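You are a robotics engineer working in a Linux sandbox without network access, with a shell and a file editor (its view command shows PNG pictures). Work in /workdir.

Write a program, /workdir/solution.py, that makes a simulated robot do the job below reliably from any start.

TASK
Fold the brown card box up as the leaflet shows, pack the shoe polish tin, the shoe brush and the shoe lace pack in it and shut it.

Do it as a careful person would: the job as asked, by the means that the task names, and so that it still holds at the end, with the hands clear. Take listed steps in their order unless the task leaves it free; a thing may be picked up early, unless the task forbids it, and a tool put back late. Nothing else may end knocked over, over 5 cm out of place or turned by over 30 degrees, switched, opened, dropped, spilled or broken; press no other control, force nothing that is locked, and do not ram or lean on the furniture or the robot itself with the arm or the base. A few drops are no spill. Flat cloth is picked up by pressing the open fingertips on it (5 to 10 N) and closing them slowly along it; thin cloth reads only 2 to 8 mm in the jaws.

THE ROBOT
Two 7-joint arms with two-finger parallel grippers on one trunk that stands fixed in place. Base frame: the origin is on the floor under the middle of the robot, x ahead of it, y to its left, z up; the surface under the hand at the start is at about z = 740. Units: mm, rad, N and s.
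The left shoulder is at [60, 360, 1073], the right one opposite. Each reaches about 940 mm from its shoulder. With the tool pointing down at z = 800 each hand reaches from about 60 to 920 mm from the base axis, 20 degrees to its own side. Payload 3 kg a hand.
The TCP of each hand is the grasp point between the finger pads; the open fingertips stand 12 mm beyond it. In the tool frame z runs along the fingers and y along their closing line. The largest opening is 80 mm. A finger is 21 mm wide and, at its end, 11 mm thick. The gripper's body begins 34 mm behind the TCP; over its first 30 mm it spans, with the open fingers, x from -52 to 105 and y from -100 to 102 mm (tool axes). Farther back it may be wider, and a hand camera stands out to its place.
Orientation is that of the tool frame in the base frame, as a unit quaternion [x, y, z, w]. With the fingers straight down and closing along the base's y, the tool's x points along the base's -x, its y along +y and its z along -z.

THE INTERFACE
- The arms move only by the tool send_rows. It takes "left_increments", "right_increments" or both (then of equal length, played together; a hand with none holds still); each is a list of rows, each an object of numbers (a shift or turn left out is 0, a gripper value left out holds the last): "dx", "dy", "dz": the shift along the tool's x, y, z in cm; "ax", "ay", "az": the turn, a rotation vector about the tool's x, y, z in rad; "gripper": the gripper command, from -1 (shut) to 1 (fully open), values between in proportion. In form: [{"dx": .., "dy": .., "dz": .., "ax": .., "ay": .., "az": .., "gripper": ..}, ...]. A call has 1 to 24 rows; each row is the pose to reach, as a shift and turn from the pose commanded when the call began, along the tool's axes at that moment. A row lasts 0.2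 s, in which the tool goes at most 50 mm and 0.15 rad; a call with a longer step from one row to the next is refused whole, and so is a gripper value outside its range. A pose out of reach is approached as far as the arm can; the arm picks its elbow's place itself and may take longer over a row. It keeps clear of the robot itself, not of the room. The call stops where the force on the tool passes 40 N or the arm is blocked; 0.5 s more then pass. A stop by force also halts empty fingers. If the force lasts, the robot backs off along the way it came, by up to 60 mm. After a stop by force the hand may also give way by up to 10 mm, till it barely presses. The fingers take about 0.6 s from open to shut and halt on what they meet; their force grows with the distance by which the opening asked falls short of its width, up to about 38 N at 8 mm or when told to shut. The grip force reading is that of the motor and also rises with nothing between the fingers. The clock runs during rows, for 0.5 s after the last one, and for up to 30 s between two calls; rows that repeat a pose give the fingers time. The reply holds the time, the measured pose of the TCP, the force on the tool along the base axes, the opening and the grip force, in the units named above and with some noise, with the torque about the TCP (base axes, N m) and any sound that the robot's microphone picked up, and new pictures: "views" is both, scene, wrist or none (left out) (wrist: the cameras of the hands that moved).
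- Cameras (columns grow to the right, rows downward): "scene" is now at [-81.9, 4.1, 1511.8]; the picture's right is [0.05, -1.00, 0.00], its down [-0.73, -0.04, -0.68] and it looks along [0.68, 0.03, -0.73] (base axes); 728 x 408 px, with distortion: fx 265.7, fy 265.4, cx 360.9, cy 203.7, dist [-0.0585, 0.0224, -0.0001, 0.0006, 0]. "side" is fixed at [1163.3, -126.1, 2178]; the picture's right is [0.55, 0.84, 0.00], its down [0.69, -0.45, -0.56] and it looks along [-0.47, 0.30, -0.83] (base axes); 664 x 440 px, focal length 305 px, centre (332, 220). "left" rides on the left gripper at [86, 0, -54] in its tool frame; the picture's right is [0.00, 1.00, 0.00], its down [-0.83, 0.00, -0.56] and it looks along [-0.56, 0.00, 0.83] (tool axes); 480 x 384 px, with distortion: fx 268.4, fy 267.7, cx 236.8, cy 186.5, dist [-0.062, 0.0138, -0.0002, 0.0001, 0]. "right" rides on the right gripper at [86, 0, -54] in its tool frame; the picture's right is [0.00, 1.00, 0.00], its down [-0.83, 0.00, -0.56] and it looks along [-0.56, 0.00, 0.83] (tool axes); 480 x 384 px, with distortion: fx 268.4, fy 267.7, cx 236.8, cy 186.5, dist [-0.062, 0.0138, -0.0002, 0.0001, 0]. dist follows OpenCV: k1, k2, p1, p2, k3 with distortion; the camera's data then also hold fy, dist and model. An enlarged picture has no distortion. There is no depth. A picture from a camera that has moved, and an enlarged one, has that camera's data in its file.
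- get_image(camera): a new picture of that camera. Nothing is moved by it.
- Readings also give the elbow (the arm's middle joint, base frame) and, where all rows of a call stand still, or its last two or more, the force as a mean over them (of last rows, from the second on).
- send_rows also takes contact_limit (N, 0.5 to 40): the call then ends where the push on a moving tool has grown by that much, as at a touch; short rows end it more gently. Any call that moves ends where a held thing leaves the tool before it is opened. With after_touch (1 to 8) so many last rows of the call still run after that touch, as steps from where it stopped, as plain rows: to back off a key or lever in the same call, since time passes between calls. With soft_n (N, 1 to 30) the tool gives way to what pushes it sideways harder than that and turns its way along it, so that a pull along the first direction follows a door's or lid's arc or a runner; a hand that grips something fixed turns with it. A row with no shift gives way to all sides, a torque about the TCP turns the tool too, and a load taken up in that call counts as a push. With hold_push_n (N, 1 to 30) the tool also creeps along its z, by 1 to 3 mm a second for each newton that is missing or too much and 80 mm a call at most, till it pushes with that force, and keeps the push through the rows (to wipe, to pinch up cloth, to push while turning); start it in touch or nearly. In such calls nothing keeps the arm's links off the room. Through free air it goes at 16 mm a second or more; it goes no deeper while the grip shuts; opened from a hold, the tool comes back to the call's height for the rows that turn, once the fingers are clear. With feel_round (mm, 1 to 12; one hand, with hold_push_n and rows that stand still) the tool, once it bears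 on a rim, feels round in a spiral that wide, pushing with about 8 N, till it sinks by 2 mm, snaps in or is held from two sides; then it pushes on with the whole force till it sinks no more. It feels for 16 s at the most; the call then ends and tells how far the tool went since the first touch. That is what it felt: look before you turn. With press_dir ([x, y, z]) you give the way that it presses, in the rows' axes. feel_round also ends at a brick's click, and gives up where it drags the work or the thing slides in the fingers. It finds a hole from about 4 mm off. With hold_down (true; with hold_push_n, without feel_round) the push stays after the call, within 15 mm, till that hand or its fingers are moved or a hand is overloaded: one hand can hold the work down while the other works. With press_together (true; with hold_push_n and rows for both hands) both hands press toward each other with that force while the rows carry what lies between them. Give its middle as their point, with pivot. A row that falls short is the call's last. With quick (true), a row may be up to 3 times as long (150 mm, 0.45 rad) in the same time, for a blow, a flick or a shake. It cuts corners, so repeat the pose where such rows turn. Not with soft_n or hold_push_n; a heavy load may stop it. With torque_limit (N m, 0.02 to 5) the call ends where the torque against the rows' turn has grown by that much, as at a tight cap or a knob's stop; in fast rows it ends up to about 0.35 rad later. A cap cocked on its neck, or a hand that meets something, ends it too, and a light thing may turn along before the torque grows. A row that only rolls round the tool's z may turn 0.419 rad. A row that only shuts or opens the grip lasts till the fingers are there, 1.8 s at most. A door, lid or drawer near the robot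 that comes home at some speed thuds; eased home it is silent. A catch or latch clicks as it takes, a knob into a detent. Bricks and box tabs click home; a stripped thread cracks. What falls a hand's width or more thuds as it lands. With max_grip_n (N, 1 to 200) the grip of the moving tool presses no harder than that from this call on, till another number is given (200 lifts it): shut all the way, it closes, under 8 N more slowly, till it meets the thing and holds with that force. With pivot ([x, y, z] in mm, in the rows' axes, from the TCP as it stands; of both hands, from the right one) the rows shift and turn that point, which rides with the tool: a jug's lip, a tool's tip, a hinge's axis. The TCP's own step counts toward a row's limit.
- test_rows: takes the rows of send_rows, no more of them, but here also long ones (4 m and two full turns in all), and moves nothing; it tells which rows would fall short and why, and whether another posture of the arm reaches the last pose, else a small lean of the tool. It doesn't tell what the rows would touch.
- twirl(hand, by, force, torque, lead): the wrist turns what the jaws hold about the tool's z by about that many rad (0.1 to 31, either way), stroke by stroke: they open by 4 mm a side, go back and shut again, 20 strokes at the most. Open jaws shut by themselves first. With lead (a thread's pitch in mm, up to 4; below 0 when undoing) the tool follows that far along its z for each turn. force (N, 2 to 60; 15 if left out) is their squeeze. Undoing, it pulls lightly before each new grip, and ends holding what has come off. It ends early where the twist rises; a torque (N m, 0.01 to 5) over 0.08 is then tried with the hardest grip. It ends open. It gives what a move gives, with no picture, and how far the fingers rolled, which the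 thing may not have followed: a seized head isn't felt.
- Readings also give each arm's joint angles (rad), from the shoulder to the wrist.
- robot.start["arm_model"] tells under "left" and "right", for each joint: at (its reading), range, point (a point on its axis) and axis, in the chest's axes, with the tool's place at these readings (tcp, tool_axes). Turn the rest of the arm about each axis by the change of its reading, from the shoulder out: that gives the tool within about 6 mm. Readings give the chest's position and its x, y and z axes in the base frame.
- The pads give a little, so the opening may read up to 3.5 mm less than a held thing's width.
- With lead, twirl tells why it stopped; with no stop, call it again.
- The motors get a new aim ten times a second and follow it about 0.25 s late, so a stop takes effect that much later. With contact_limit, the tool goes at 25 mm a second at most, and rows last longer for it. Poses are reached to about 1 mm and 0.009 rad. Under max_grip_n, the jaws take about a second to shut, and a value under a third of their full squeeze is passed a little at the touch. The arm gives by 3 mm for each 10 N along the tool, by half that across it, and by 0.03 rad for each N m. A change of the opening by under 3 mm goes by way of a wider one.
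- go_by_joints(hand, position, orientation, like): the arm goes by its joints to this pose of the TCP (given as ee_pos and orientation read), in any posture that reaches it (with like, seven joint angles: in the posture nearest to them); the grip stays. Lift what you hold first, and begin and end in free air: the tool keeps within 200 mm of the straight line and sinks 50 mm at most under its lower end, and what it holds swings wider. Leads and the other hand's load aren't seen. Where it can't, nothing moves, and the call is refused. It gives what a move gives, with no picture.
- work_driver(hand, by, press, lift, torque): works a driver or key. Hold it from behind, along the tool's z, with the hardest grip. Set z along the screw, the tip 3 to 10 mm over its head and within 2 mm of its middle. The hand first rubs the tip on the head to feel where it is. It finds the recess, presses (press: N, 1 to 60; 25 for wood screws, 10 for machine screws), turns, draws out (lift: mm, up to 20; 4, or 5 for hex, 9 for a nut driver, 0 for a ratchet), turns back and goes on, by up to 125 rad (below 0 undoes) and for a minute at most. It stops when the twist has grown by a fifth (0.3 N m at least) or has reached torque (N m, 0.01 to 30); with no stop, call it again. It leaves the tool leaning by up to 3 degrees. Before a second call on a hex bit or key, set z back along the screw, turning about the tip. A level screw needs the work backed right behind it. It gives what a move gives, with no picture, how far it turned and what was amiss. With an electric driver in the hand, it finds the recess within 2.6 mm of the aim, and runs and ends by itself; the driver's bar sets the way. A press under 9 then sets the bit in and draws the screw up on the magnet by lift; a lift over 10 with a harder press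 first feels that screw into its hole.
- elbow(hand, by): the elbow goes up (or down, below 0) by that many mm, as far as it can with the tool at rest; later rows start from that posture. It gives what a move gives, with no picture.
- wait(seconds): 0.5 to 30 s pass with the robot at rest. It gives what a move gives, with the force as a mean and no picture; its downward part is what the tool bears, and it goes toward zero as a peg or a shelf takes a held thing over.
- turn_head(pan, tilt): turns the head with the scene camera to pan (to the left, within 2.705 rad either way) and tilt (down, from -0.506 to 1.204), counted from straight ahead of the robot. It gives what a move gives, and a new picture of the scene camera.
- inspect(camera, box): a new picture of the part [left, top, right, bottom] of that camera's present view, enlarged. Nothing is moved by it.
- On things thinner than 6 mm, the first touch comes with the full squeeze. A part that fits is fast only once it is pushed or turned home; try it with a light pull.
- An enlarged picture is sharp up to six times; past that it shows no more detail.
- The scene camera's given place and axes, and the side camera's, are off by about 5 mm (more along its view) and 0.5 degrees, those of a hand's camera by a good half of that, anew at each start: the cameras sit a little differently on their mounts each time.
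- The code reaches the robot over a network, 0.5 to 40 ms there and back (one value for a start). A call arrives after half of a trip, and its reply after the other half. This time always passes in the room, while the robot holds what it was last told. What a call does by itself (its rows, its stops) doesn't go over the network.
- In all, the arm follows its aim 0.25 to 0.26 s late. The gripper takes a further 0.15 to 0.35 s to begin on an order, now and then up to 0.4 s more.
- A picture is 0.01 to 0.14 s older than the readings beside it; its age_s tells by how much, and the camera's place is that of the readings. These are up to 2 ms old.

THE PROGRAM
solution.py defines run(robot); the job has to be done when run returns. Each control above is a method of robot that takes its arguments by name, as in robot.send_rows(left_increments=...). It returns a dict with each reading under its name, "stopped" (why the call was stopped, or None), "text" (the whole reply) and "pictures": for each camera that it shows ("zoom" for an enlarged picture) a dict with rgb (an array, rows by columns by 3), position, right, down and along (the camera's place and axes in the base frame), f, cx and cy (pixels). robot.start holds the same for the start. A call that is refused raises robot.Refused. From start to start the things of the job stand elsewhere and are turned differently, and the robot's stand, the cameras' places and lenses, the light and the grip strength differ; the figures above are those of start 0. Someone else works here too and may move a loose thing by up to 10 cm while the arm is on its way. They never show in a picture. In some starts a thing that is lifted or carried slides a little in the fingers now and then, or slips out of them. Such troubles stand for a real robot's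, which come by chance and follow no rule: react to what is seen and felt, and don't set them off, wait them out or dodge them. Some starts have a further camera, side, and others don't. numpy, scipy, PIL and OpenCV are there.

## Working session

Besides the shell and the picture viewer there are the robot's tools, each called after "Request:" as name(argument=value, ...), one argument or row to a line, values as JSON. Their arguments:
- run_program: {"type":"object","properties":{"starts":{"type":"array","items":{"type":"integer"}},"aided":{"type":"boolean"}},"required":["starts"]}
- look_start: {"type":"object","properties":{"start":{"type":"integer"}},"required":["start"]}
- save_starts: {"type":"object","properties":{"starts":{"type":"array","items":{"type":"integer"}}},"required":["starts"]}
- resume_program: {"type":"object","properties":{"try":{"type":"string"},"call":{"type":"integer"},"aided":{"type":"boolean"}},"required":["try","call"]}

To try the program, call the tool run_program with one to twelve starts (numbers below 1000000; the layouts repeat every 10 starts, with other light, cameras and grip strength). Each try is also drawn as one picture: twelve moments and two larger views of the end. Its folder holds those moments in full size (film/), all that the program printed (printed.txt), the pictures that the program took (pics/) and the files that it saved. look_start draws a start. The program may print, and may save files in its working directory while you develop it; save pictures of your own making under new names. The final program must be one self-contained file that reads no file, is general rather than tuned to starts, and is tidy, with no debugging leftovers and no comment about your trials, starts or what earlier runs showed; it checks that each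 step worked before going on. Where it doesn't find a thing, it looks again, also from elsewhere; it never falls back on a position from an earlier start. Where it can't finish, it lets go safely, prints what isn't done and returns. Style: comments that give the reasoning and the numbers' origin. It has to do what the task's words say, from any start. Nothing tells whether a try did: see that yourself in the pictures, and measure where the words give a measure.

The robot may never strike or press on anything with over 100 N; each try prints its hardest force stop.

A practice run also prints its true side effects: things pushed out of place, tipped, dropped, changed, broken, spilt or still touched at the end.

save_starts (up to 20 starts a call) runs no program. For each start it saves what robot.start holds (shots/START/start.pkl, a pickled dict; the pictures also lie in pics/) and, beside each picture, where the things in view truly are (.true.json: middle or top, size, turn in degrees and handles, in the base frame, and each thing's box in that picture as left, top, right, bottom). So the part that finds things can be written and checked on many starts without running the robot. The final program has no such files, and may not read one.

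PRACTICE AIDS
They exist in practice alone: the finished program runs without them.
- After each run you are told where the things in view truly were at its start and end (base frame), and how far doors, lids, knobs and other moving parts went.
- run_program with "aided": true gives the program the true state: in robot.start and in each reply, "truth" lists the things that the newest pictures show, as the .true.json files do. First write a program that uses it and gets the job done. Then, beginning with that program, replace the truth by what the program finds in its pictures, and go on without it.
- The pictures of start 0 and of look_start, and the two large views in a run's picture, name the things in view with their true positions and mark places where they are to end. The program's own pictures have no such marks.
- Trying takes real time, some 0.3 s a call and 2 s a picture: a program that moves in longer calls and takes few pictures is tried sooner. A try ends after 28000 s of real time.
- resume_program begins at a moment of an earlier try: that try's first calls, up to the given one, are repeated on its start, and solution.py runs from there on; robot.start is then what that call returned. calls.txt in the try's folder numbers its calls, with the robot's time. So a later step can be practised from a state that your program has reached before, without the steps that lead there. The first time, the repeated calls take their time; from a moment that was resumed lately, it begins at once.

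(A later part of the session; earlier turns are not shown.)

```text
truly, at the start (base frame, mm): brown card box middle [655.0, -27.0, 741.0], turned -118.0 degrees; shoe polish tin middle [656.0, 278.0, 749.0], turned -76.0 degrees; brown card box inside top [658.0, -29.0, 742.0], turned -118.0 degrees; shoe brush middle [648.0, -281.0, 751.0], turned -78.0 degrees; shoe lace pack middle [722.0, -268.0, 749.0], turned -69.0 degrees; brown card box left front ear middle [638.0, 95.0, 741.0], turned to -0.0 degrees (shut 90.0, open 0.0); brown card box front wall middle [589.0, 8.0, 741.0], turned to 0.0 degrees (shut 90.0, open 0.0); brown card box right inner wall middle [578.0, -171.0, 741.0], turned to -0.0 degrees (shut 90.0, open 0.0); brown card box left outer wall middle [705.0, 67.0, 741.0], turned to -0.0 degrees (shut 90.0, open 0.0); brown card box left wall top middle [719.0, 92.0, 741.0], turned to -0.0 degrees (shut 90.0, open 0.0); brown card box right wall top middle [591.0, -146.0, 741.0], turned to -0.0 degrees (shut 90.0, open 0.0); brown card box left inner wall middle [732.0, 117.0, 741.0], turned to -0.0 degrees (shut 90.0, open 0.0); brown card box right front ear middle [544.0, -80.0, 741.0], turned to -0.0 degrees (shut 90.0, open 0.0); brown card box right outer wall middle [604.0, -121.0, 741.0], turned to -0.0 degrees (shut 90.0, open 0.0); brown card box right back ear middle [672.0, -149.0, 741.0], turned to 0.0 degrees (shut 90.0, open 0.0); brown card box right lid wing middle [743.0, -178.0, 741.0], turned to 0.0 degrees (shut 90.0, open 0.0)
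truly, at the end (base frame, mm): brown card box middle [593.0, 9.0, 741.0], turned -91.0 degrees; shoe polish tin middle [598.0, 46.0, 751.0], turned -82.0 degrees; brown card box inside top [597.0, 9.0, 742.0], turned -91.0 degrees; shoe brush middle [596.0, -35.0, 753.0], turned 180.0 degrees; shoe lace pack middle [591.0, 0.0, 751.0], turned 179.0 degrees; brown card box right wall top middle [592.0, -70.0, 793.0], turned to 85.9 degrees (shut 90.0, open 0.0); brown card box right back ear middle [620.0, -70.0, 765.0], turned to 89.4 degrees (shut 90.0, open 0.0); brown card box right outer wall middle [592.0, -72.0, 767.0], turned to 89.5 degrees (shut 90.0, open 0.0); brown card box right lid wing middle [593.0, -64.0, 772.0], turned to 88.9 degrees (shut 90.0, open 0.0); brown card box right inner wall middle [592.0, -67.0, 768.0], turned to 93.3 degrees (shut 90.0, open 0.0); brown card box right front ear middle [562.0, -69.0, 767.0], turned to 89.4 degrees (shut 90.0, open 0.0); brown card box left wall top middle [595.0, 88.0, 793.0], turned to 89.1 degrees (shut 90.0, open 0.0); brown card box left outer wall middle [595.0, 90.0, 767.0], turned to 89.5 degrees (shut 90.0, open 0.0); brown card box left front ear middle [565.0, 88.0, 767.0], turned to 89.4 degrees (shut 90.0, open 0.0); brown card box left lid wing middle [595.0, 82.0, 772.0], turned to 89.5 degrees (shut 90.0, open 0.0); brown card box left inner wall middle [595.0, 85.0, 768.0], turned to 90.1 degrees (shut 90.0, open 0.0)
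truly, parts that move: brown card box left front ear turns from 90 (shut) to 0 (open) degrees: -0 at the start, -2.9 to 155.9 on the way, 89.4 at the end; brown card box front wall turns from 90 (shut) to 0 (open) degrees: 0 at the start, 0 to 138.8 on the way, 85.8 at the end; brown card box right inner wall turns from 90 (shut) to 0 (open) degrees: -0 at the start, -0 to 116.6 on the way, 93.3 at the end; brown card box left outer wall turns from 90 (shut) to 0 (open) degrees: -0 at the start, -2 to 90.7 on the way, 89.5 at the end; brown card box left wall top turns from 90 (shut) to 0 (open) degrees: -0 at the start, -0.4 to 91.8 on the way, 89.1 at the end; brown card box right wall top turns from 90 (shut) to 0 (open) degrees: -0 at the start, -0.5 to 88.1 on the way, 85.9 at the end; brown card box left inner wall turns from 90 (shut) to 0 (open) degrees: -0 at the start, -0 to 108 on the way, 90.1 at the end; brown card box right front ear turns from 90 (shut) to 0 (open) degrees: -0 at the start, -2.9 to 154.4 on the way, 89.4 at the end
The box is folded, packed and shut.

start 109: the program ran to its end; ended at 681 s after 294 calls; force stops 0; side effects: none; picture: runs/066_start109/film.png
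truly, at the start (base frame, mm): brown card box middle [613.0, -2.0, 741.0], turned -90.0 degrees; shoe polish tin middle [624.0, 334.0, 749.0], turned -86.0 degrees; brown card box inside top [617.0, -2.0, 742.0], turned -90.0 degrees; shoe brush middle [615.0, -334.0, 751.0], turned -88.0 degrees; shoe lace pack middle [728.0, -262.0, 749.0], turned -78.0 degrees; brown card box left inner wall middle [613.0, 161.0, 741.0], turned to -0.0 degrees (shut 90.0, open 0.0); brown card box left wall top middle [613.0, 134.0, 741.0], turned to -0.0 degrees (shut 90.0, open 0.0); brown card box right inner wall middle [614.0, -165.0, 741.0], turned to -0.0 degrees (shut 90.0, open 0.0); brown card box right front ear middle [541.0, -101.0, 741.0], turned to -0.0 degrees (shut 90.0, open 0.0); brown card box left outer wall middle [613.0, 105.0, 741.0], turned to -0.0 degrees (shut 90.0, open 0.0); brown card box right wall top middle [614.0, -137.0, 741.0], turned to -0.0 degrees (shut 90.0, open 0.0); brown card box left front ear middle [540.0, 97.0, 741.0], turned to -0.0 degrees (shut 90.0, open 0.0); brown card box left back ear middle [686.0, 98.0, 741.0], turned to 0.0 degrees (shut 90.0, open 0.0); brown card box right outer wall middle [613.0, -109.0, 741.0], turned to -0.0 degrees (shut 90.0, open 0.0); brown card box left lid wing middle [762.0, 90.0, 741.0], turned to 0.0 degrees (shut 90.0, open 0.0); brown card box front wall middle [539.0, -2.0, 741.0], turned to 0.0 degrees (shut 90.0, open 0.0)
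truly, at the end (base frame, mm): brown card box middle [581.0, 33.0, 741.0], turned -89.0 degrees; shoe polish tin middle [577.0, 70.0, 751.0], turned -81.0 degrees; brown card box inside top [585.0, 34.0, 742.0], turned -89.0 degrees; shoe brush middle [582.0, -11.0, 753.0], turned -179.0 degrees; shoe lace pack middle [580.0, 24.0, 751.0], turned -179.0 degrees; brown card box right wall top middle [582.0, -45.0, 793.0], turned to 86.7 degrees (shut 90.0, open 0.0); brown card box right back ear middle [609.0, -45.0, 765.0], turned to 89.4 degrees (shut 90.0, open 0.0); brown card box right outer wall middle [582.0, -48.0, 767.0], turned to 89.5 degrees (shut 90.0, open 0.0); brown card box right inner wall middle [582.0, -42.0, 768.0], turned to 92.5 degrees (shut 90.0, open 0.0); brown card box right lid wing middle [581.0, -39.0, 772.0], turned to 89.5 degrees (shut 90.0, open 0.0); brown card box right front ear middle [552.0, -45.0, 767.0], turned to 89.4 degrees (shut 90.0, open 0.0); brown card box left wall top middle [580.0, 112.0, 793.0], turned to 90.4 degrees (shut 90.0, open 0.0); brown card box left outer wall middle [580.0, 115.0, 767.0], turned to 89.5 degrees (shut 90.0, open 0.0); brown card box left front ear middle [550.0, 112.0, 767.0], turned to 89.4 degrees (shut 90.0, open 0.0); brown card box left lid wing middle [579.0, 106.0, 772.0], turned to 88.8 degrees (shut 90.0, open 0.0); brown card box left inner wall middle [580.0, 109.0, 768.0], turned to 88.8 degrees (shut 90.0, open 0.0)
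truly, parts that move: brown card box left inner wall turns from 90 (shut) to 0 (open) degrees: -0 at the start, -0 to 106.4 on the way, 88.8 at the end; brown card box left wall top turns from 90 (shut) to 0 (open) degrees: -0 at the start, -0.2 to 92.4 on the way, 90.4 at the end; brown card box right inner wall turns from 90 (shut) to 0 (open) degrees: -0 at the start, -0 to 112.8 on the way, 92.5 at the end; brown card box right front ear turns from 90 (shut) to 0 (open) degrees: -0 at the start, -3.9 to 156.3 on the way, 89.4 at the end; brown card box left outer wall turns from 90 (shut) to 0 (open) degrees: -0 at the start, -2.2 to 90.7 on the way, 89.5 at the end; brown card box right wall top turns from 90 (shut) to 0 (open) degrees: -0 at the start, -0.2 to 88.1 on the way, 86.7 at the end; brown card box left front ear turns from 90 (shut) to 0 (open) degrees: -0 at the start, -3.9 to 156.2 on the way, 89.4 at the end; brown card box left back ear turns from 90 (shut) to 0 (open) degrees: 0 at the start, -4.1 to 153.9 on the way, 89.3 at the end
The box is folded, packed and shut.
```

```bash
cd /workdir && ls runs | tail -20 && cat runs/066_start102/printed.txt && cat runs/066_start107/printed.txt
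```

```text
063_start20
063_start21
063_start22
063_start23
063_start24
064_start25
064_start26
064_start27
064_start28
065_start25
066_start100
066_start101
066_start102
066_start103
066_start104
066_start105
066_start106
066_start107
066_start108
066_start109
Stopped: the tab of the left wall does not click in. Not done: raise and roll in the side walls; pack the tin; pack the brush; pack the lace pack; fold in the left wing; fold in the right wing and the tuck flap, and shut the lid.
Stopped: the lid is not seen to be shut. Not done: fold in the right wing and the tuck flap, and shut the lid.
```

```bash
cd /workdir && cat dev/v2/m_walls.py
```

```text
# --------------------------------------------------------------------------------------------- front and back wall

PITCH = 36.0  # the right hand points this far forward at the table's edge, to reach under the card


def press(arms, hand, touch, depth):
    """Holds the card down: lands slowly where the fingertips just touch it, and aims depth mm deeper. The arm is a
    spring of about 2 N/mm, so under 1 N/mm means that the hand has no hold."""
    arms.move(12, **{hand: shifted(touch, [0, 0, 4])})
    for _ in range(3):
        if arms.attempt(2, **{hand: shifted(touch, [0, 0, -depth])}) and arms.force(hand)[2] > depth:
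            return
    raise Stopped('the %s hand gets no hold on the card' % hand)


def base_hold(box, h):
    """The left fingers on the base, leaning so that their camera is out of the right hand's way."""
    return box.pose(14, 44, h, -180, (-14, 0), 44)


def flap_hold(box, hand, h):
    """The fingers on the far end of a side flap, from where the hand is clear of the walls and the lid."""
    s = SIDE[hand]
    return box.pose(0, 172 * s, h, -90 * s, (0, -10 * s), 64)


def edge_finger(box, u, h):
    """The right hand's shut fingers at the right end of the front wall, away from the left hand."""
    return box.pose(u, -66, h, 0, (PITCH, 0))


def way_under(box):
    """Round the front wall's overhanging edge to below it."""
    return [box.pose(-116, -120, 60, 0, (15, 0)), edge_finger(box, -116, -24)]


def under_edge(box, crease, length, angle):
    """The finger's upper face, 16 mm from its end, bears the edge of the card that turns about the crease at u."""
    edge = [crease, 0] + length * ray(180 - angle)
    return edge_finger(box, *(edge + 16 * ray(-max(90 - PITCH, angle)) - 10.5 * ray(PITCH)))


def against_front(box, angle, r=38):
    """The fingertip on the outside of the front wall, r from its crease. Past the angle at which the wall lies
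    square to the finger, the tip's other corner takes over."""
    touch = [-48.5, 1] + r * ray(180 - angle) - ray(90 - angle)
    return edge_finger(box, *(touch - 10.5 * ray(PITCH) * np.clip(4 * sind(angle + PITCH), -1, 1)))


def crease_back(arms, box):
    """Breaks the back wall's crease while the blank is flat: the left hand holds the back wall down and the right
    lifts all that lies before it to 56 degrees. Laid down again, the lid stands some 23 degrees off the table,
    room for a finger. The left hand stays on the base, for the blank would now rock over on to its lid."""
    def hold(h):
        return box.pose(68, 36, h, -180, (-20, 0), 56)
    lift = partial(under_edge, box, 48.5, 149)
    arms.move(left=[hold(70), hold(20)], right=way_under(box))
    press(arms, 'left', hold(4.5), 7)
    arms.move(15, right=[lift(angle) for angle in (-2, 10, 25, 40, 56)])
    arms.wait(2.5)
    arms.move(20, right=[lift(42), lift(30), lift(20), shifted(lift(20), box.frame @ [-35, 0, -5])])
    arms.move(20, left=[hold(45), base_hold(box, 45)])
    press(arms, 'left', base_hold(box, 4), 7.5)


def raise_front(arms, box):
    """Lifts the front wall and pushes it over till its ears' edges meet the side flaps, at about 140 degrees."""
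    arms.move(right=way_under(box))
    if arms.force('left')[2] < 7:
        press(arms, 'left', base_hold(box, 4), 7.5)
    arms.move(8, right=[under_edge(box, -48.5, 52, angle) for angle in (0, 20, 40, 55)]
              + [against_front(box, angle) for angle in (75, 90, 105, 122)])
    for angle in range(134, 147, 3):
        arms.move(5, right=[against_front(box, angle)] * 3)
        if np.linalg.norm(arms.force('right')) > 3:  # the crease alone takes 2 N
            break
    arms.wait(3)
    arms.move(12, right=[against_front(box, angle, 40) for angle in (120, 100, 65)])
    arms.move(right=box.pose(-90, -150, 100, -30, (10, 10)))


def fold_front(arms, box, goal):
    box = achieve(arms, box, crease_back, {'back': 23}, 16, hands=['right'], prepare=partial(drag, goal=goal))
    return achieve(arms, box, raise_front, {'front': 81}, 72, hands=['right'])


def ramp(v, lean):
    """How high over the fingertips' middle a leaning finger is, at the wing's edge, with the tips v from the middle."""
    return 10.5 * sind(lean) + (117 - v + 10.5 * cosd(lean)) * cosd(lean) / sind(lean)


def under_lid(box, angle):
    """The right hand's shut fingers come from the side under the wing, which lies in the lid's plane."""
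    lean, v = np.interp(angle, (20, 40), (48, 60)), np.interp(angle, (20, 40), (99, 92))
    below = 11.5 * sind(angle) + ramp(v, lean) * cosd(angle) + 1
    u, h = [48.5, 1] + np.interp(angle, (20, 80), (116, 98)) * ray(angle) - below * ray(angle + 90)
    return box.pose(u, -v, max(h, 11.5), -90, (0, lean))


def behind_lid(box, hand, angle):
    """The wide open hand astride a wing, with the rear pad holding lid and back wall at this angle. Shut fingers
    would bend the wing with their thick roots. The pad slides toward the crease as it goes, so as not to lift."""
    s, lean, v = SIDE[hand], np.interp(angle, (35, 60), (60, 72)), np.interp(angle, (35, 60), (97, 90))
    u, h = [48.5, 1] + np.interp(angle, (20, 80, 140), (116, 104, 98)) * ray(angle) - ray(angle + 90)
    h -= np.interp(angle, (75, 105), (ramp(v, lean), -10))
    return box.pose(u - 40, v * s, h, 90 * s, (0, -lean * s), 80)


def lift_back(arms, box):
    """Brings the back wall to rest at about 40 degrees, high enough for the open hand. The left hand holds the base
    for this first, hardest part, with the wrist turned so that the lid has room to rise."""
    def hold(h):
        return box.pose(-14, 20, h, gap=50)
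    beside = box.aside(under_lid(box, 17), -42)
    arms.move(right=[station(box, 'right'), box.pose(60, -175, 90, -90, (0, 45)), shifted(beside, [0, 0, 22])])
    arms.move(6, right=beside)
    arms.move(15, right=under_lid(box, 17))
    arms.move(left=[arms.raised('left', 85), hold(85), hold(25)])
    press(arms, 'left', hold(2), 6.5)
    arms.move(12, right=[under_lid(box, angle) for angle in (25, 35, 50, 65, 78)])
    arms.wait(1.5)
    arms.move(20, right=[under_lid(box, angle) for angle in (60, 45, 33)])
    arms.move(left=[hold(75), flap_hold(box, 'left', 75)])
    arms.move(right=box.aside(arms.aim['right'], -45))


def raise_back(arms, box):
    """Takes lid and back wall over to the wall's stop at 140 degrees; the lid gives by some 8 more."""
    behind = partial(behind_lid, box, 'right')
    if box.angle('back') < 32:
        lift_back(arms, box)
    else:
        arms.move(left=[station(box, 'left', -90, 10, 64), flap_hold(box, 'left', 60)],
                  right=station(box, 'right', 90, 60, 80))
    first = max(32, box.angle('back') - 8)
    arms.move(right=box.aside(behind(first), -45))
    arms.grip('right', 80)
    press(arms, 'left', flap_hold(box, 'left', 3.8), 8)
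    angles = [first] + [angle for angle in (45, 60, 75, 90, 105, 120, 132, 143, 148) if angle > first]
    arms.move(15, right=[behind(angle) for angle in angles])
    arms.wait(7)
    arms.move(20, right=[behind(angle) for angle in (130, 115, 100, 90, 75)])
    arms.move(right=box.aside(arms.aim['right'], -70))
    arms.move(15, left=arms.raised('left', 50))


def fold_back(arms, box):
    return achieve(arms, box, raise_back, {'back': 81}, 72, ['front'])


# ------------------------------------------------------------------------------------------------------------ ears

def hook_ears(arms, box, hand, ears):
    """Turns flat ears in by about 45 degrees, with the hand slanting in from the side: an upright one would meet
    the lid's wing. It pushes low down, since a push high on an ear tips the wall instead."""
    s = SIDE[hand]

    def at(u, v, gap, h=12, lean=42):
        return box.pose(u, v * s, h, 90 * s, (0, -lean * s), gap)
    if 'back' in ears:
        # The open hand goes astride the ear; as it shuts, the rear finger draws the ear forward.
        arms.move(**{hand: [at(28, 170, 80, 70), at(28, 145, 80, 32)]})
        arms.move(8, **{hand: at(28, 120, 80)})
        arms.grip(hand, 30)
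        arms.move(8, **{hand: [at(12, 108, 30), at(4, 96, 30, 16, 52)] + [at(4, 86, 30, 23, 60)] * 5})
        arms.move(25, **{hand: [at(0, 125, 30, 26, 56), at(0, 150, 30, 30)]})
    if 'front' in ears:
        arms.move(25, **{hand: at(-76, 150, 0, 30)})
        arms.move(8, **{hand: [at(-76, 120, 0), at(-48, 118, 0), at(-33, 108, 0)] + [at(-25, 96, 0, 14, 48)] * 4})
        arms.move(25, **{hand: at(-42, 128, 0, 18)})
    arms.move(25, **{hand: at(-68, 165, 0, 55, 20)})


# For each ear: the height and forward lean of the shut fingers, their way (u, v) in an arc round the ear's crease
# at (+-48.5, 79) till the ear is at about 155 degrees, and their way out between the two ears.
SWEEP = {'back': (17, 17, [(27, 134), (26, 122), (18, 110), (14, 99), (13, 86), (16, 74), (22, 65), (31, 59)],
                  [(14, 70), (9, 112)]),
         'front': (15, 0, [(-34, 148), (-36, 126), (-25, 112), (-14, 94), (-12, 76), (-16, 66), (-26, 56)],
                   [(-12, 70), (-10, 112)])}


def sweep_ear(arms, box, hand, ear):
    height, lean, (start, *arc), out = SWEEP[ear]

    def at(u, v, h=height):
        return box.pose(u, v * SIDE[hand], h, 0, (lean, 0))
    arms.move(25, **{hand: [at(0.7 * start[0], 158, 40), at(*start)]})
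    arms.move(8, **{hand: [at(*place) for place in arc]})
    arms.wait(3)
    arms.move(15, **{hand: [at(*place) for place in out] + [at(6, 148, 28)]})


def turn_ears_in(arms, box, hand):
    """Folds the ears on this hand's side that are not in yet, while the other hand holds the far side flap."""
    other = OTHER[hand]
    angle = {ear: box.angle('%s %s ear' % (hand, ear)) for ear in SWEEP}
    flat = [ear for ear in SWEEP if angle[ear] < 50]
    arms.move(**{hand: [station(box, hand), station(box, hand, 90, 42, 80) if flat else station(box, hand)],
                 other: [station(box, other), station(box, other, -90, 10, 64), flap_hold(box, other, 60)]})
    press(arms, other, flap_hold(box, other, 3.8), 8)
    if flat:
        hook_ears(arms, box, hand, flat)
    arms.move(**{hand: box.pose(-68, 165 * SIDE[hand], 55, 0, (10, 0))})
    for ear in SWEEP:
        if angle[ear] < 82:
            sweep_ear(arms, box, hand, ear)
    arms.move(**{hand: box.pose(-10, 170 * SIDE[hand], 70), other: flap_hold(box, other, 60)})


def fold_ears(arms, box):
    for hand in ('right', 'left'):
        # Under 78 degrees an ear's lower edge still stands on the side flap and keeps it from rising.
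        ears = {hand + ' front ear': 88, hand + ' back ear': 88}
        box = achieve(arms, box, partial(turn_ears_in, hand=hand), ears, 78, ['front', 'back'])
    return box


# ------------------------------------------------------------------------------------------------------ side walls

def front_pinch(box, hand, angle, r=35, gap=0):
    """The fingers astride the front wall at this angle, r from its crease, and leaning out of the other's way."""
    s = SIDE[hand]
    upright = box.pose(-48.5, 52 * s, 1 + r, -90 * s, (0, -28 * s), gap)
    return box.turned(hand, upright, (-48.5, 0, 1), [0, angle - 90, 0])


def take_front(arms, box, holder, angle=86):
    """Pinches the front wall: a firm hold on the box, by which that wall can also be set upright."""
    arms.move(**{holder: [station(box, holder), station(box, holder, -90, 28, 36),
                          front_pinch(box, holder, angle, 90, 36)], OTHER[holder]: station(box, OTHER[holder])})
    arms.move(15, **{holder: front_pinch(box, holder, angle, gap=36)})
    arms.grip(holder, 0)


def leave_front(arms, box, holder):
    s = SIDE[holder]
    arms.grip(holder, 30)
    arms.move(**{holder: [front_pinch(box, holder, 86, 75, 30),
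                          box.pose(-68, 190 * s, 80, -90 * s, (0, -10 * s), 30)]})


def right_back(arms, box, hand):
    """Folding its ears has drawn the back wall outward; a push to just past upright brings it back to 80 degrees."""
    out = 70 * SIDE[hand]
    arms.move(**{hand: [station(box, hand, 90, 40, 80), box.aside(behind_lid(box, hand, 64), out)]})
    arms.move(15, **{hand: behind_lid(box, hand, 64)})
    arms.move(10, **{hand: [behind_lid(box, hand, angle) for angle in (80, 97, 97, 97, 72)]})
    arms.move(**{hand: [box.aside(arms.aim[hand], out), station(box, hand, 90, 40)]})


def raise_side(arms, box, hand, front):
    """The holder rolls the box by 8 degrees, which lifts this side's flap off the table. The shut fingers go under
    it and push it upright, nearer and nearer to its crease so that only that one bends. It springs back to 45."""
    s, holder = SIDE[hand], OTHER[hand]

    def at(v, h, lean=36):
        return box.pose(-22, v * s, h, 90 * s, (0, -lean * s))

    def scoop(angle, r, lean):
        """The tip's upper corner on the outside of the flap at this angle, r from its crease."""
        inward, h = [0, 1] + r * ray(180 - angle) - ray(90 - angle) - 10.5 * ray(lean)
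        return at(81 - inward, h, lean)

    def rolled(degrees):
        return box.turned(holder, front_pinch(box, holder, front), (0, -81 * s, 0), [degrees * s, 0, 0])
    arms.move(**{hand: [station(box, hand, 90, 36), at(210, 60)]})
    arms.move(15, **{hand: at(210, 13)})
    arms.move(5, **{holder: [rolled(4), rolled(8)]})
    arms.move(12, **{hand: at(172, 13)})
    arms.move(8, **{holder: [rolled(4), rolled(0)], hand: [at(172, 18), scoop(15, 86, 42)]})
    arms.move(10, **{hand: [scoop(30, 80, 52), scoop(45, 72, 58), scoop(60, 60, 60), scoop(75, 42, 60),
                            scoop(90, 32, 61)]})
    # An ear's corner stands above the side wall's top unless its own wall is at 83 degrees or more.
    arms.move(5, **{holder: front_pinch(box, holder, 86)})
    arms.wait(1)
    arms.move(20, **{hand: [scoop(70, 44, 60), scoop(48, 70, 60), at(190, 45, 55)]})


def fork(box, hand, inward, h, tilt, gap=34):
    """The fingers closing along v, tilted toward the box, with the inner pad's end this far inside the side crease."""
    s = SIDE[hand]
    inward, h = [inward, h] - gap / 2 * ray(tilt)
    return box.pose(-7, (81 - inward) * s, h, 0, (0, -tilt * s), gap)


def roll_over(arms, box, hand):
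    """The inner finger sets the flap upright, and goes on over the wall's top and down inside, folding the two top
    creases; the outer finger comes down outside the wall and keeps it from giving way."""
    at = partial(fork, box, hand)
    if box.angle(hand + ' inner') < 25:
        arms.move(**{hand: [station(box, hand, gap=34), at(-115, 62, 27)]})
        arms.move(14, **{hand: [at(-72, 60, 27), at(-42, 76, 27), at(-12, 84, 25)]})
        arms.move(8, **{hand: [at(10, 80, 25), at(23, 68, 25)]})
    else:
        # A flap that has sprung back from a first go is hooked over already, and it takes the outer finger of the
        # wide open hand to set it upright.
        arms.move(**{hand: [station(box, hand, gap=80), at(-20, 72, 30, 80)]})
        arms.move(8, **{hand: at(66, 72, 30, 80)})
    arms.move(6, **{hand: [at(28, 56, 25), at(30, 43, 15), at(31, 26, 0)]})
    arms.move(3, **{hand: at(28, 26, 0)})
    arms.grip(hand, 22)
    arms.move(5, **{hand: [at(19, 24, 0, 22), at(18, 13, 0, 22)]})
    arms.move(3, **{hand: at(13.5, 13, 0, 22)})


def latch(arms, box, hand):
    """Pinches the doubled wall, which slides the tab along the floor to its slot, and presses on the wall's top with
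    the gripper's body, with 28 N, till the tab has crept in and clicks. Tells whether it did."""
    for force in (14, 28):
        if arms.grip(hand, 0, max_grip_n=force) < 8.5:  # outer wall, ear and inner wall make 6 mm
            break
    # Now a light grip, so that the pads can slide down the outer wall.
    arms.move(1.5, max_grip_n=5, **{hand: [fork(box, hand, 6.5, -3, 0, 0)] * 3})
    for _ in range(20):
        if arms.reply.get('heard'):
            break
        # The hand gives way sideways, so that it neither drags the box nor leans the wall.
        force = arms.force(hand)
        shift = np.r_[np.clip(force[:2] / 5, -2, 2), -np.clip((28 - force[2]) / 2.2, -2, 3)]
        arms.move(1, **{hand: [shifted(arms.aim[hand], shift)] * 10})
    clicked = bool(arms.reply.get('heard'))
    # Wide open, or a finger would lift the box on the way out.
    arms.grip(hand, 40, max_grip_n=200)
    arms.move(**{hand: [box.pose(-7, 79 * SIDE[hand], 75, gap=40), box.pose(-75, 180 * SIDE[hand], 90, gap=40)]})
    return clicked


def roll_in(arms, box, hand):
    outer, top, inner = (hand + ' ' + part for part in ('outer', 'top', 'inner'))
    for _ in range(3):
        try:
            roll_over(arms, box, hand)
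            if latch(arms, box, hand):
                return box.bent({outer: 90, top: 90, inner: 90, hand + ' front ear': 89, hand + ' back ear': 89})
        except Stopped:
            withdraw(arms, box, [hand])
        # Unlatched, the flap's three creases spring back to 0.6 of their 90 degrees.
        box = look(arms, box.bent({outer: 54, top: 54, inner: 54}), hinges=[outer, inner], hands=[hand])
    raise Failure('the tab of the %s wall does not click in' % hand)


def fold_side(arms, box, hand, first):
    """One hand raises a side flap and rolls it in over the ears, while the other holds the front wall."""
    holder, outer = OTHER[hand], hand + ' outer'
    front = 80 if first else 86  # the first flap passes the ears more easily with the front wall a little out
    take_front(arms, box, holder, 76 if first else 86)
    if first:
        arms.move(5, **{holder: front_pinch(box, holder, front)})
        right_back(arms, box, hand)
    box = box.bent({'front': 86, 'back': 82})
    box = achieve(arms, box, partial(raise_side, hand=hand, front=front), {outer: 45}, 33, ['back'], [hand])
    box = roll_in(arms, box, hand)
    leave_front(arms, box, holder)
    box = look(arms, box, {outer: 90}, ['back'])
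    if box.angle(outer) < 80:
        raise Failure('the %s wall does not stay up' % hand)
    return box


def fold_sides(arms, box):
    return fold_side(arms, fold_side(arms, box, 'right', True), 'left', False)
```

```bash
cd /workdir && cat dev/v2/r_lid.py
```

```text
# ------------------------------------------------------------------------------------------------------------- lid

OPEN = 84  # the lid and the back wall stand at this angle once the side walls are in
HINGE = np.array([54.0, 53.2])  # (u, h) of the lid's crease then: the back wall's 52.5 mm at that angle


def on_lid(box, hand, along, pad, v, yaw, lean, gap):
    """A pose in the open lid's axes: along it from its crease, with the front pad this far before it."""
    s = SIDE[hand]
    upright = box.pose(HINGE[0] - pad + gap / 2, v * s, HINGE[1] + along, yaw * s, (0, -lean * s), gap)
    return box.turned(hand, upright, (HINGE[0], 0, HINGE[1]), [0, 90 - OPEN, 0])


def at_wing(box, hand, along, pad, out, gap=80):
    """From the side, astride the wing, with the fingertips this far out from its crease."""
    return on_lid(box, hand, along, pad, 73 + out, 90, 76, gap)


def at_tuck(box, hand, pad, out, gap):
    """From above, astride the tuck flap, with the fingertips this far above its crease."""
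    return on_lid(box, hand, 95 + out, pad, 0, -90, 0, gap)


def way_to_wing(box, hand):
    s = SIDE[hand]
    return [station(box, hand), box.pose(-45, 230 * s, 120, 90 * s, (0, -30 * s), 80), at_wing(box, hand, 60, -22, 92)]


def way_to_tuck(box, hand):
    s = SIDE[hand]
    return [station(box, hand), box.pose(-45, 210 * s, 170, gap=50), box.pose(0, 160 * s, 215, -90 * s, gap=50),
            at_tuck(box, hand, 25, 65, 50)]


def fold_wing(arms, box, hand, along, gap):
    """While the other hand holds the tuck flap, the rear finger pushes the wing round its crease, and the jaws then
    shut to this gap on wing and lid: at 150 to 165 degrees, for a wing that rests square and finds its own way in."""
    at, holder = partial(at_wing, box, hand), OTHER[hand]
    arms.move(**{holder: way_to_tuck(box, holder), hand: way_to_wing(box, hand)})
    arms.move(20, **{holder: at_tuck(box, holder, 25, 15, 50)})
    arms.grip(holder, 0)
    arms.move(20, **{hand: at(60, -20, 29)})
    arms.move(8, **{hand: [at(60, 2, 28), at(60, 16, 20), at(60, 24, 6), at(along, 24, -9), at(along, 20, -19)]})
    arms.move(5, **{hand: [at(along, 20, -19, 28)] + [at(along, gap - 1, -19, gap)] * 4})


def leave_wing(arms, box, hand, along):
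    at = partial(at_wing, box, hand)
    arms.move(5, **{hand: [at(along, 50, -19)] * 3})
    arms.move(25, **{hand: [at(60, 50, 20), at(60, 30, 92)]})


def turn_left_wing_in(arms, box):
    fold_wing(arms, box, 'left', 60, 8.5)
    leave_wing(arms, box, 'left', 60)
    arms.grip('right', 50)
    arms.move(right=way_to_tuck(box, 'right')[::-1], left=way_to_wing(box, 'left')[::-1])
    # Seen from outside, the folded wing is card before card. From inside it stands out against the table.
    arms.visit(left=box.pose(-45, 25, 170, gap=80))


def fold_left_wing(arms, box):
    return achieve(arms, clear_sides(arms, box), turn_left_wing_in, {'left wing': 90}, 76, ['back'])


# The tuck flap clears the front wall only if it is bent by over 100 degrees, and it holds the lid shut only by its
# spring against that wall. So it is not overbent to stay, but kept at about 118 degrees between the jaws, which stand
# this far apart with one pad on the flap and the other on the lid, until its edge is behind the wall.
WEDGE = 37.0
# The rear pad's way as the lid comes down: the lid's angle, u of its crease (the back wall comes upright first),
# the pad's distance along the lid and behind it, and the hand's forward lean. The hand turns less than the lid, so
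# that its front finger is drawn up the flap ahead of the wall, and at the end the rear finger bears on the lid.
CARRY = np.array([(84, 54, 89, 6, -6), (105, 49.3, 70, 2.8, -9), (115, 47, 61, 1, -6), (122, 47, 56.5, 1, 0),
                  (155, 47, 56, 1, 31), (163, 47, 58, 1, 17), (170, 47, 58, 1, 8), (180, 47, 58, 1, -10)])


def fold_tuck(arms, box):
    """The left hand breaks the flap's crease by turning its pinch, then takes it round with the rear finger."""
    at = partial(at_tuck, box, 'left')
    u, h = HINGE + 95 * ray(OPEN)

    def bent(pose, angle):
        return box.turned('left', pose, (u, 0, h), [0, -angle, 0])
    arms.move(10, left=[bent(at(0, 15, 0), angle) for angle in (20, 40, 65, 65, 65, 65, 38)])
    arms.grip('left', 20)
    arms.move(left=[bent(at(10, 55, 20), 35), at(14, 58, 60)])
    arms.move(6, left=[at(16, 36, 60), at(20, 22, 60), at(28, 8, 60), at(31, -6, 60)])
    arms.move(3, left=at(31, -6, WEDGE))


def carrying(box, angle):
    hinge, along, behind, lean = (np.interp(angle, CARRY[:, 0], column) for column in CARRY.T[1:])
    u, h = [hinge, HINGE[1]] + along * ray(angle) + behind * ray(angle - 90) - WEDGE / 2 * ray(lean)
    return box.pose(u, 0, h, -90, (lean, 0), WEDGE)


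def carry_lid(arms, box, step, angles, **options):
    """The flap is meant to slide out of the jaws on the way, so a stop for that is no reason to give up."""
    way = [carrying(box, angle) for angle in angles]
    return (arms.attempt(step, left=way, **options)
            or arms.lost_hold() and arms.attempt(step, left=way[-1], **options))


def side_look(arms, box, angles, hinges=(), hand='right'):
    """From the side, the one place from where the lid's angle shows well and the other hand hides nothing."""
    return locate(arms.visit(**{hand: at_wing(box, hand, 60, 30, 92)}), box.bent(angles), hinges)


def recentred(arms, box, angles):
    """Nothing holds the box now, and the jaws may have slid it along u. Gives the box shifted by as much, at the
    left hand's place; its yaw stays, since the hand must not twist on the lid."""
    found, share = side_look(arms, box, angles)
    slid = box.local(found.point(HINGE[0], found.local(arms.aim['left'].tip)[1]))[0] - HINGE[0]
    return Box(box.point(slid if share > LIKELY else 0, 0), box.yaw, box.angles)


def check_flaps(arms, box):
    """The tuck flap shows from the side, and a wing that is still out from the front, where it stands against the
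    table. The left hand allows no view from inside, so a folded wing may read as little as 55 degrees."""
    flaps, way = {'right wing': 89, 'tuck': 100}, way_to_wing(box, 'right')
    front = arms.visit(right=way[::-1] + [box.pose(-45, -200, 160)])
    arms.move(right=way)
    box = recentred(arms, box, flaps)
    found, share = locate(front + arms.views(), box.bent(flaps), list(flaps))
    if share > LIKELY and min(map(found.angle, flaps)) < 40:
        raise Failure('the right wing or the tuck flap does not stay folded')
    return box


def press_lid(arms):
    """Presses the lid home with 5 N and holds it while its crease sets; then the hand leaves, slowly at first."""
    for _ in range(4):
        arms.move(1, left=[arms.raised('left', -2)] * 6)
        if arms.force('left')[2] > 5:
            break
    arms.wait(4)
    arms.move(4, left=arms.raised('left', 40))
    arms.move(left=arms.raised('left', 60))


def is_shut(arms, box):
    """Looks from the right, and in doubt from the left. A shut lid is bent by about 90 degrees."""
    shut = {'right wing': 89, 'tuck': 88, 'back': 90, 'lid': 90}
    arms.move(left=box.pose(-20, 215, 150, -45))
    found, share = side_look(arms, box, shut, ['lid'])
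    if share < LIKELY:
        arms.move(left=way_to_wing(box, 'left'))
        found, share = side_look(arms, box, shut, ['lid'], 'left')
    return share > LIKELY and found.angle('lid') > 80


def shut_lid(arms, box):
    """The right hand keeps its wing pinched, which holds the lid, while the left one folds the tuck flap."""
    fold_wing(arms, box, 'right', 40, 13)
    fold_tuck(arms, box)
    leave_wing(arms, box, 'right', 40)
    box = check_flaps(arms, box)
    if not carry_lid(arms, box, 6, (95, 105, 115)):
        raise Failure('the lid does not come forward')
    box = recentred(arms, box, {'right wing': 89, 'tuck': 116, 'back': 91, 'lid': 25})
    # The flap's edge passes the wall's top at about 150 degrees. If it lands on the wall, it is not forced.
    if not (carry_lid(arms, box, 6, (122, 135, 146)) and carry_lid(arms, box, 4, [156], contact_limit=5)):
        raise Failure('the tuck flap does not go in behind the front wall')
    if carry_lid(arms, box, 4, (163, 170), contact_limit=12):
        carry_lid(arms, box, 3, [180], contact_limit=12)
    press_lid(arms)
    if not is_shut(arms, box):
        raise Failure('the lid is not seen to be shut')
    return box


# --------------------------------------------------------------------------------------------------------- the job

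def start_folding(arms, _):
    return fold_front(arms, *survey(arms))


STEPS = [('fold up the front wall', start_folding), ('fold up the back wall', fold_back),
         ('turn the four ears in', fold_ears), ('raise and roll in the side walls', fold_sides),
         *[('pack the ' + name, partial(pack, name=name)) for name in THINGS],
         ('fold in the left wing', fold_left_wing),
         ('fold in the right wing and the tuck flap, and shut the lid', shut_lid)]


def let_go(arms):
    """Sets down what a hand still carries, and takes the hands off the card, one after the other."""
    for hand in SIDE:
        try:
            if arms.aim[hand].gap == 0 and arms.gap(hand) > 12:
                arms.attempt(5, contact_limit=5, **{hand: arms.raised(hand, TABLE + 8 - arms.aim[hand].tip[2])})
            arms.attempt(15, max_grip_n=200, **{hand: way_out(arms, hand)})
        except arms.robot.Refused as refusal:
            print('The %s hand cannot withdraw: %s' % (hand, refusal))


def run(robot):
    arms, box = Arms(robot), None
    for number, (_, step) in enumerate(STEPS):
        try:
            box = step(arms, box)
        except (Failure, robot.Refused) as trouble:
            let_go(arms)
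            print('Stopped: %s. Not done: %s.' % (trouble, '; '.join(task for task, _ in STEPS[number:])))
            return
    print('The box is folded, packed and shut.')
```

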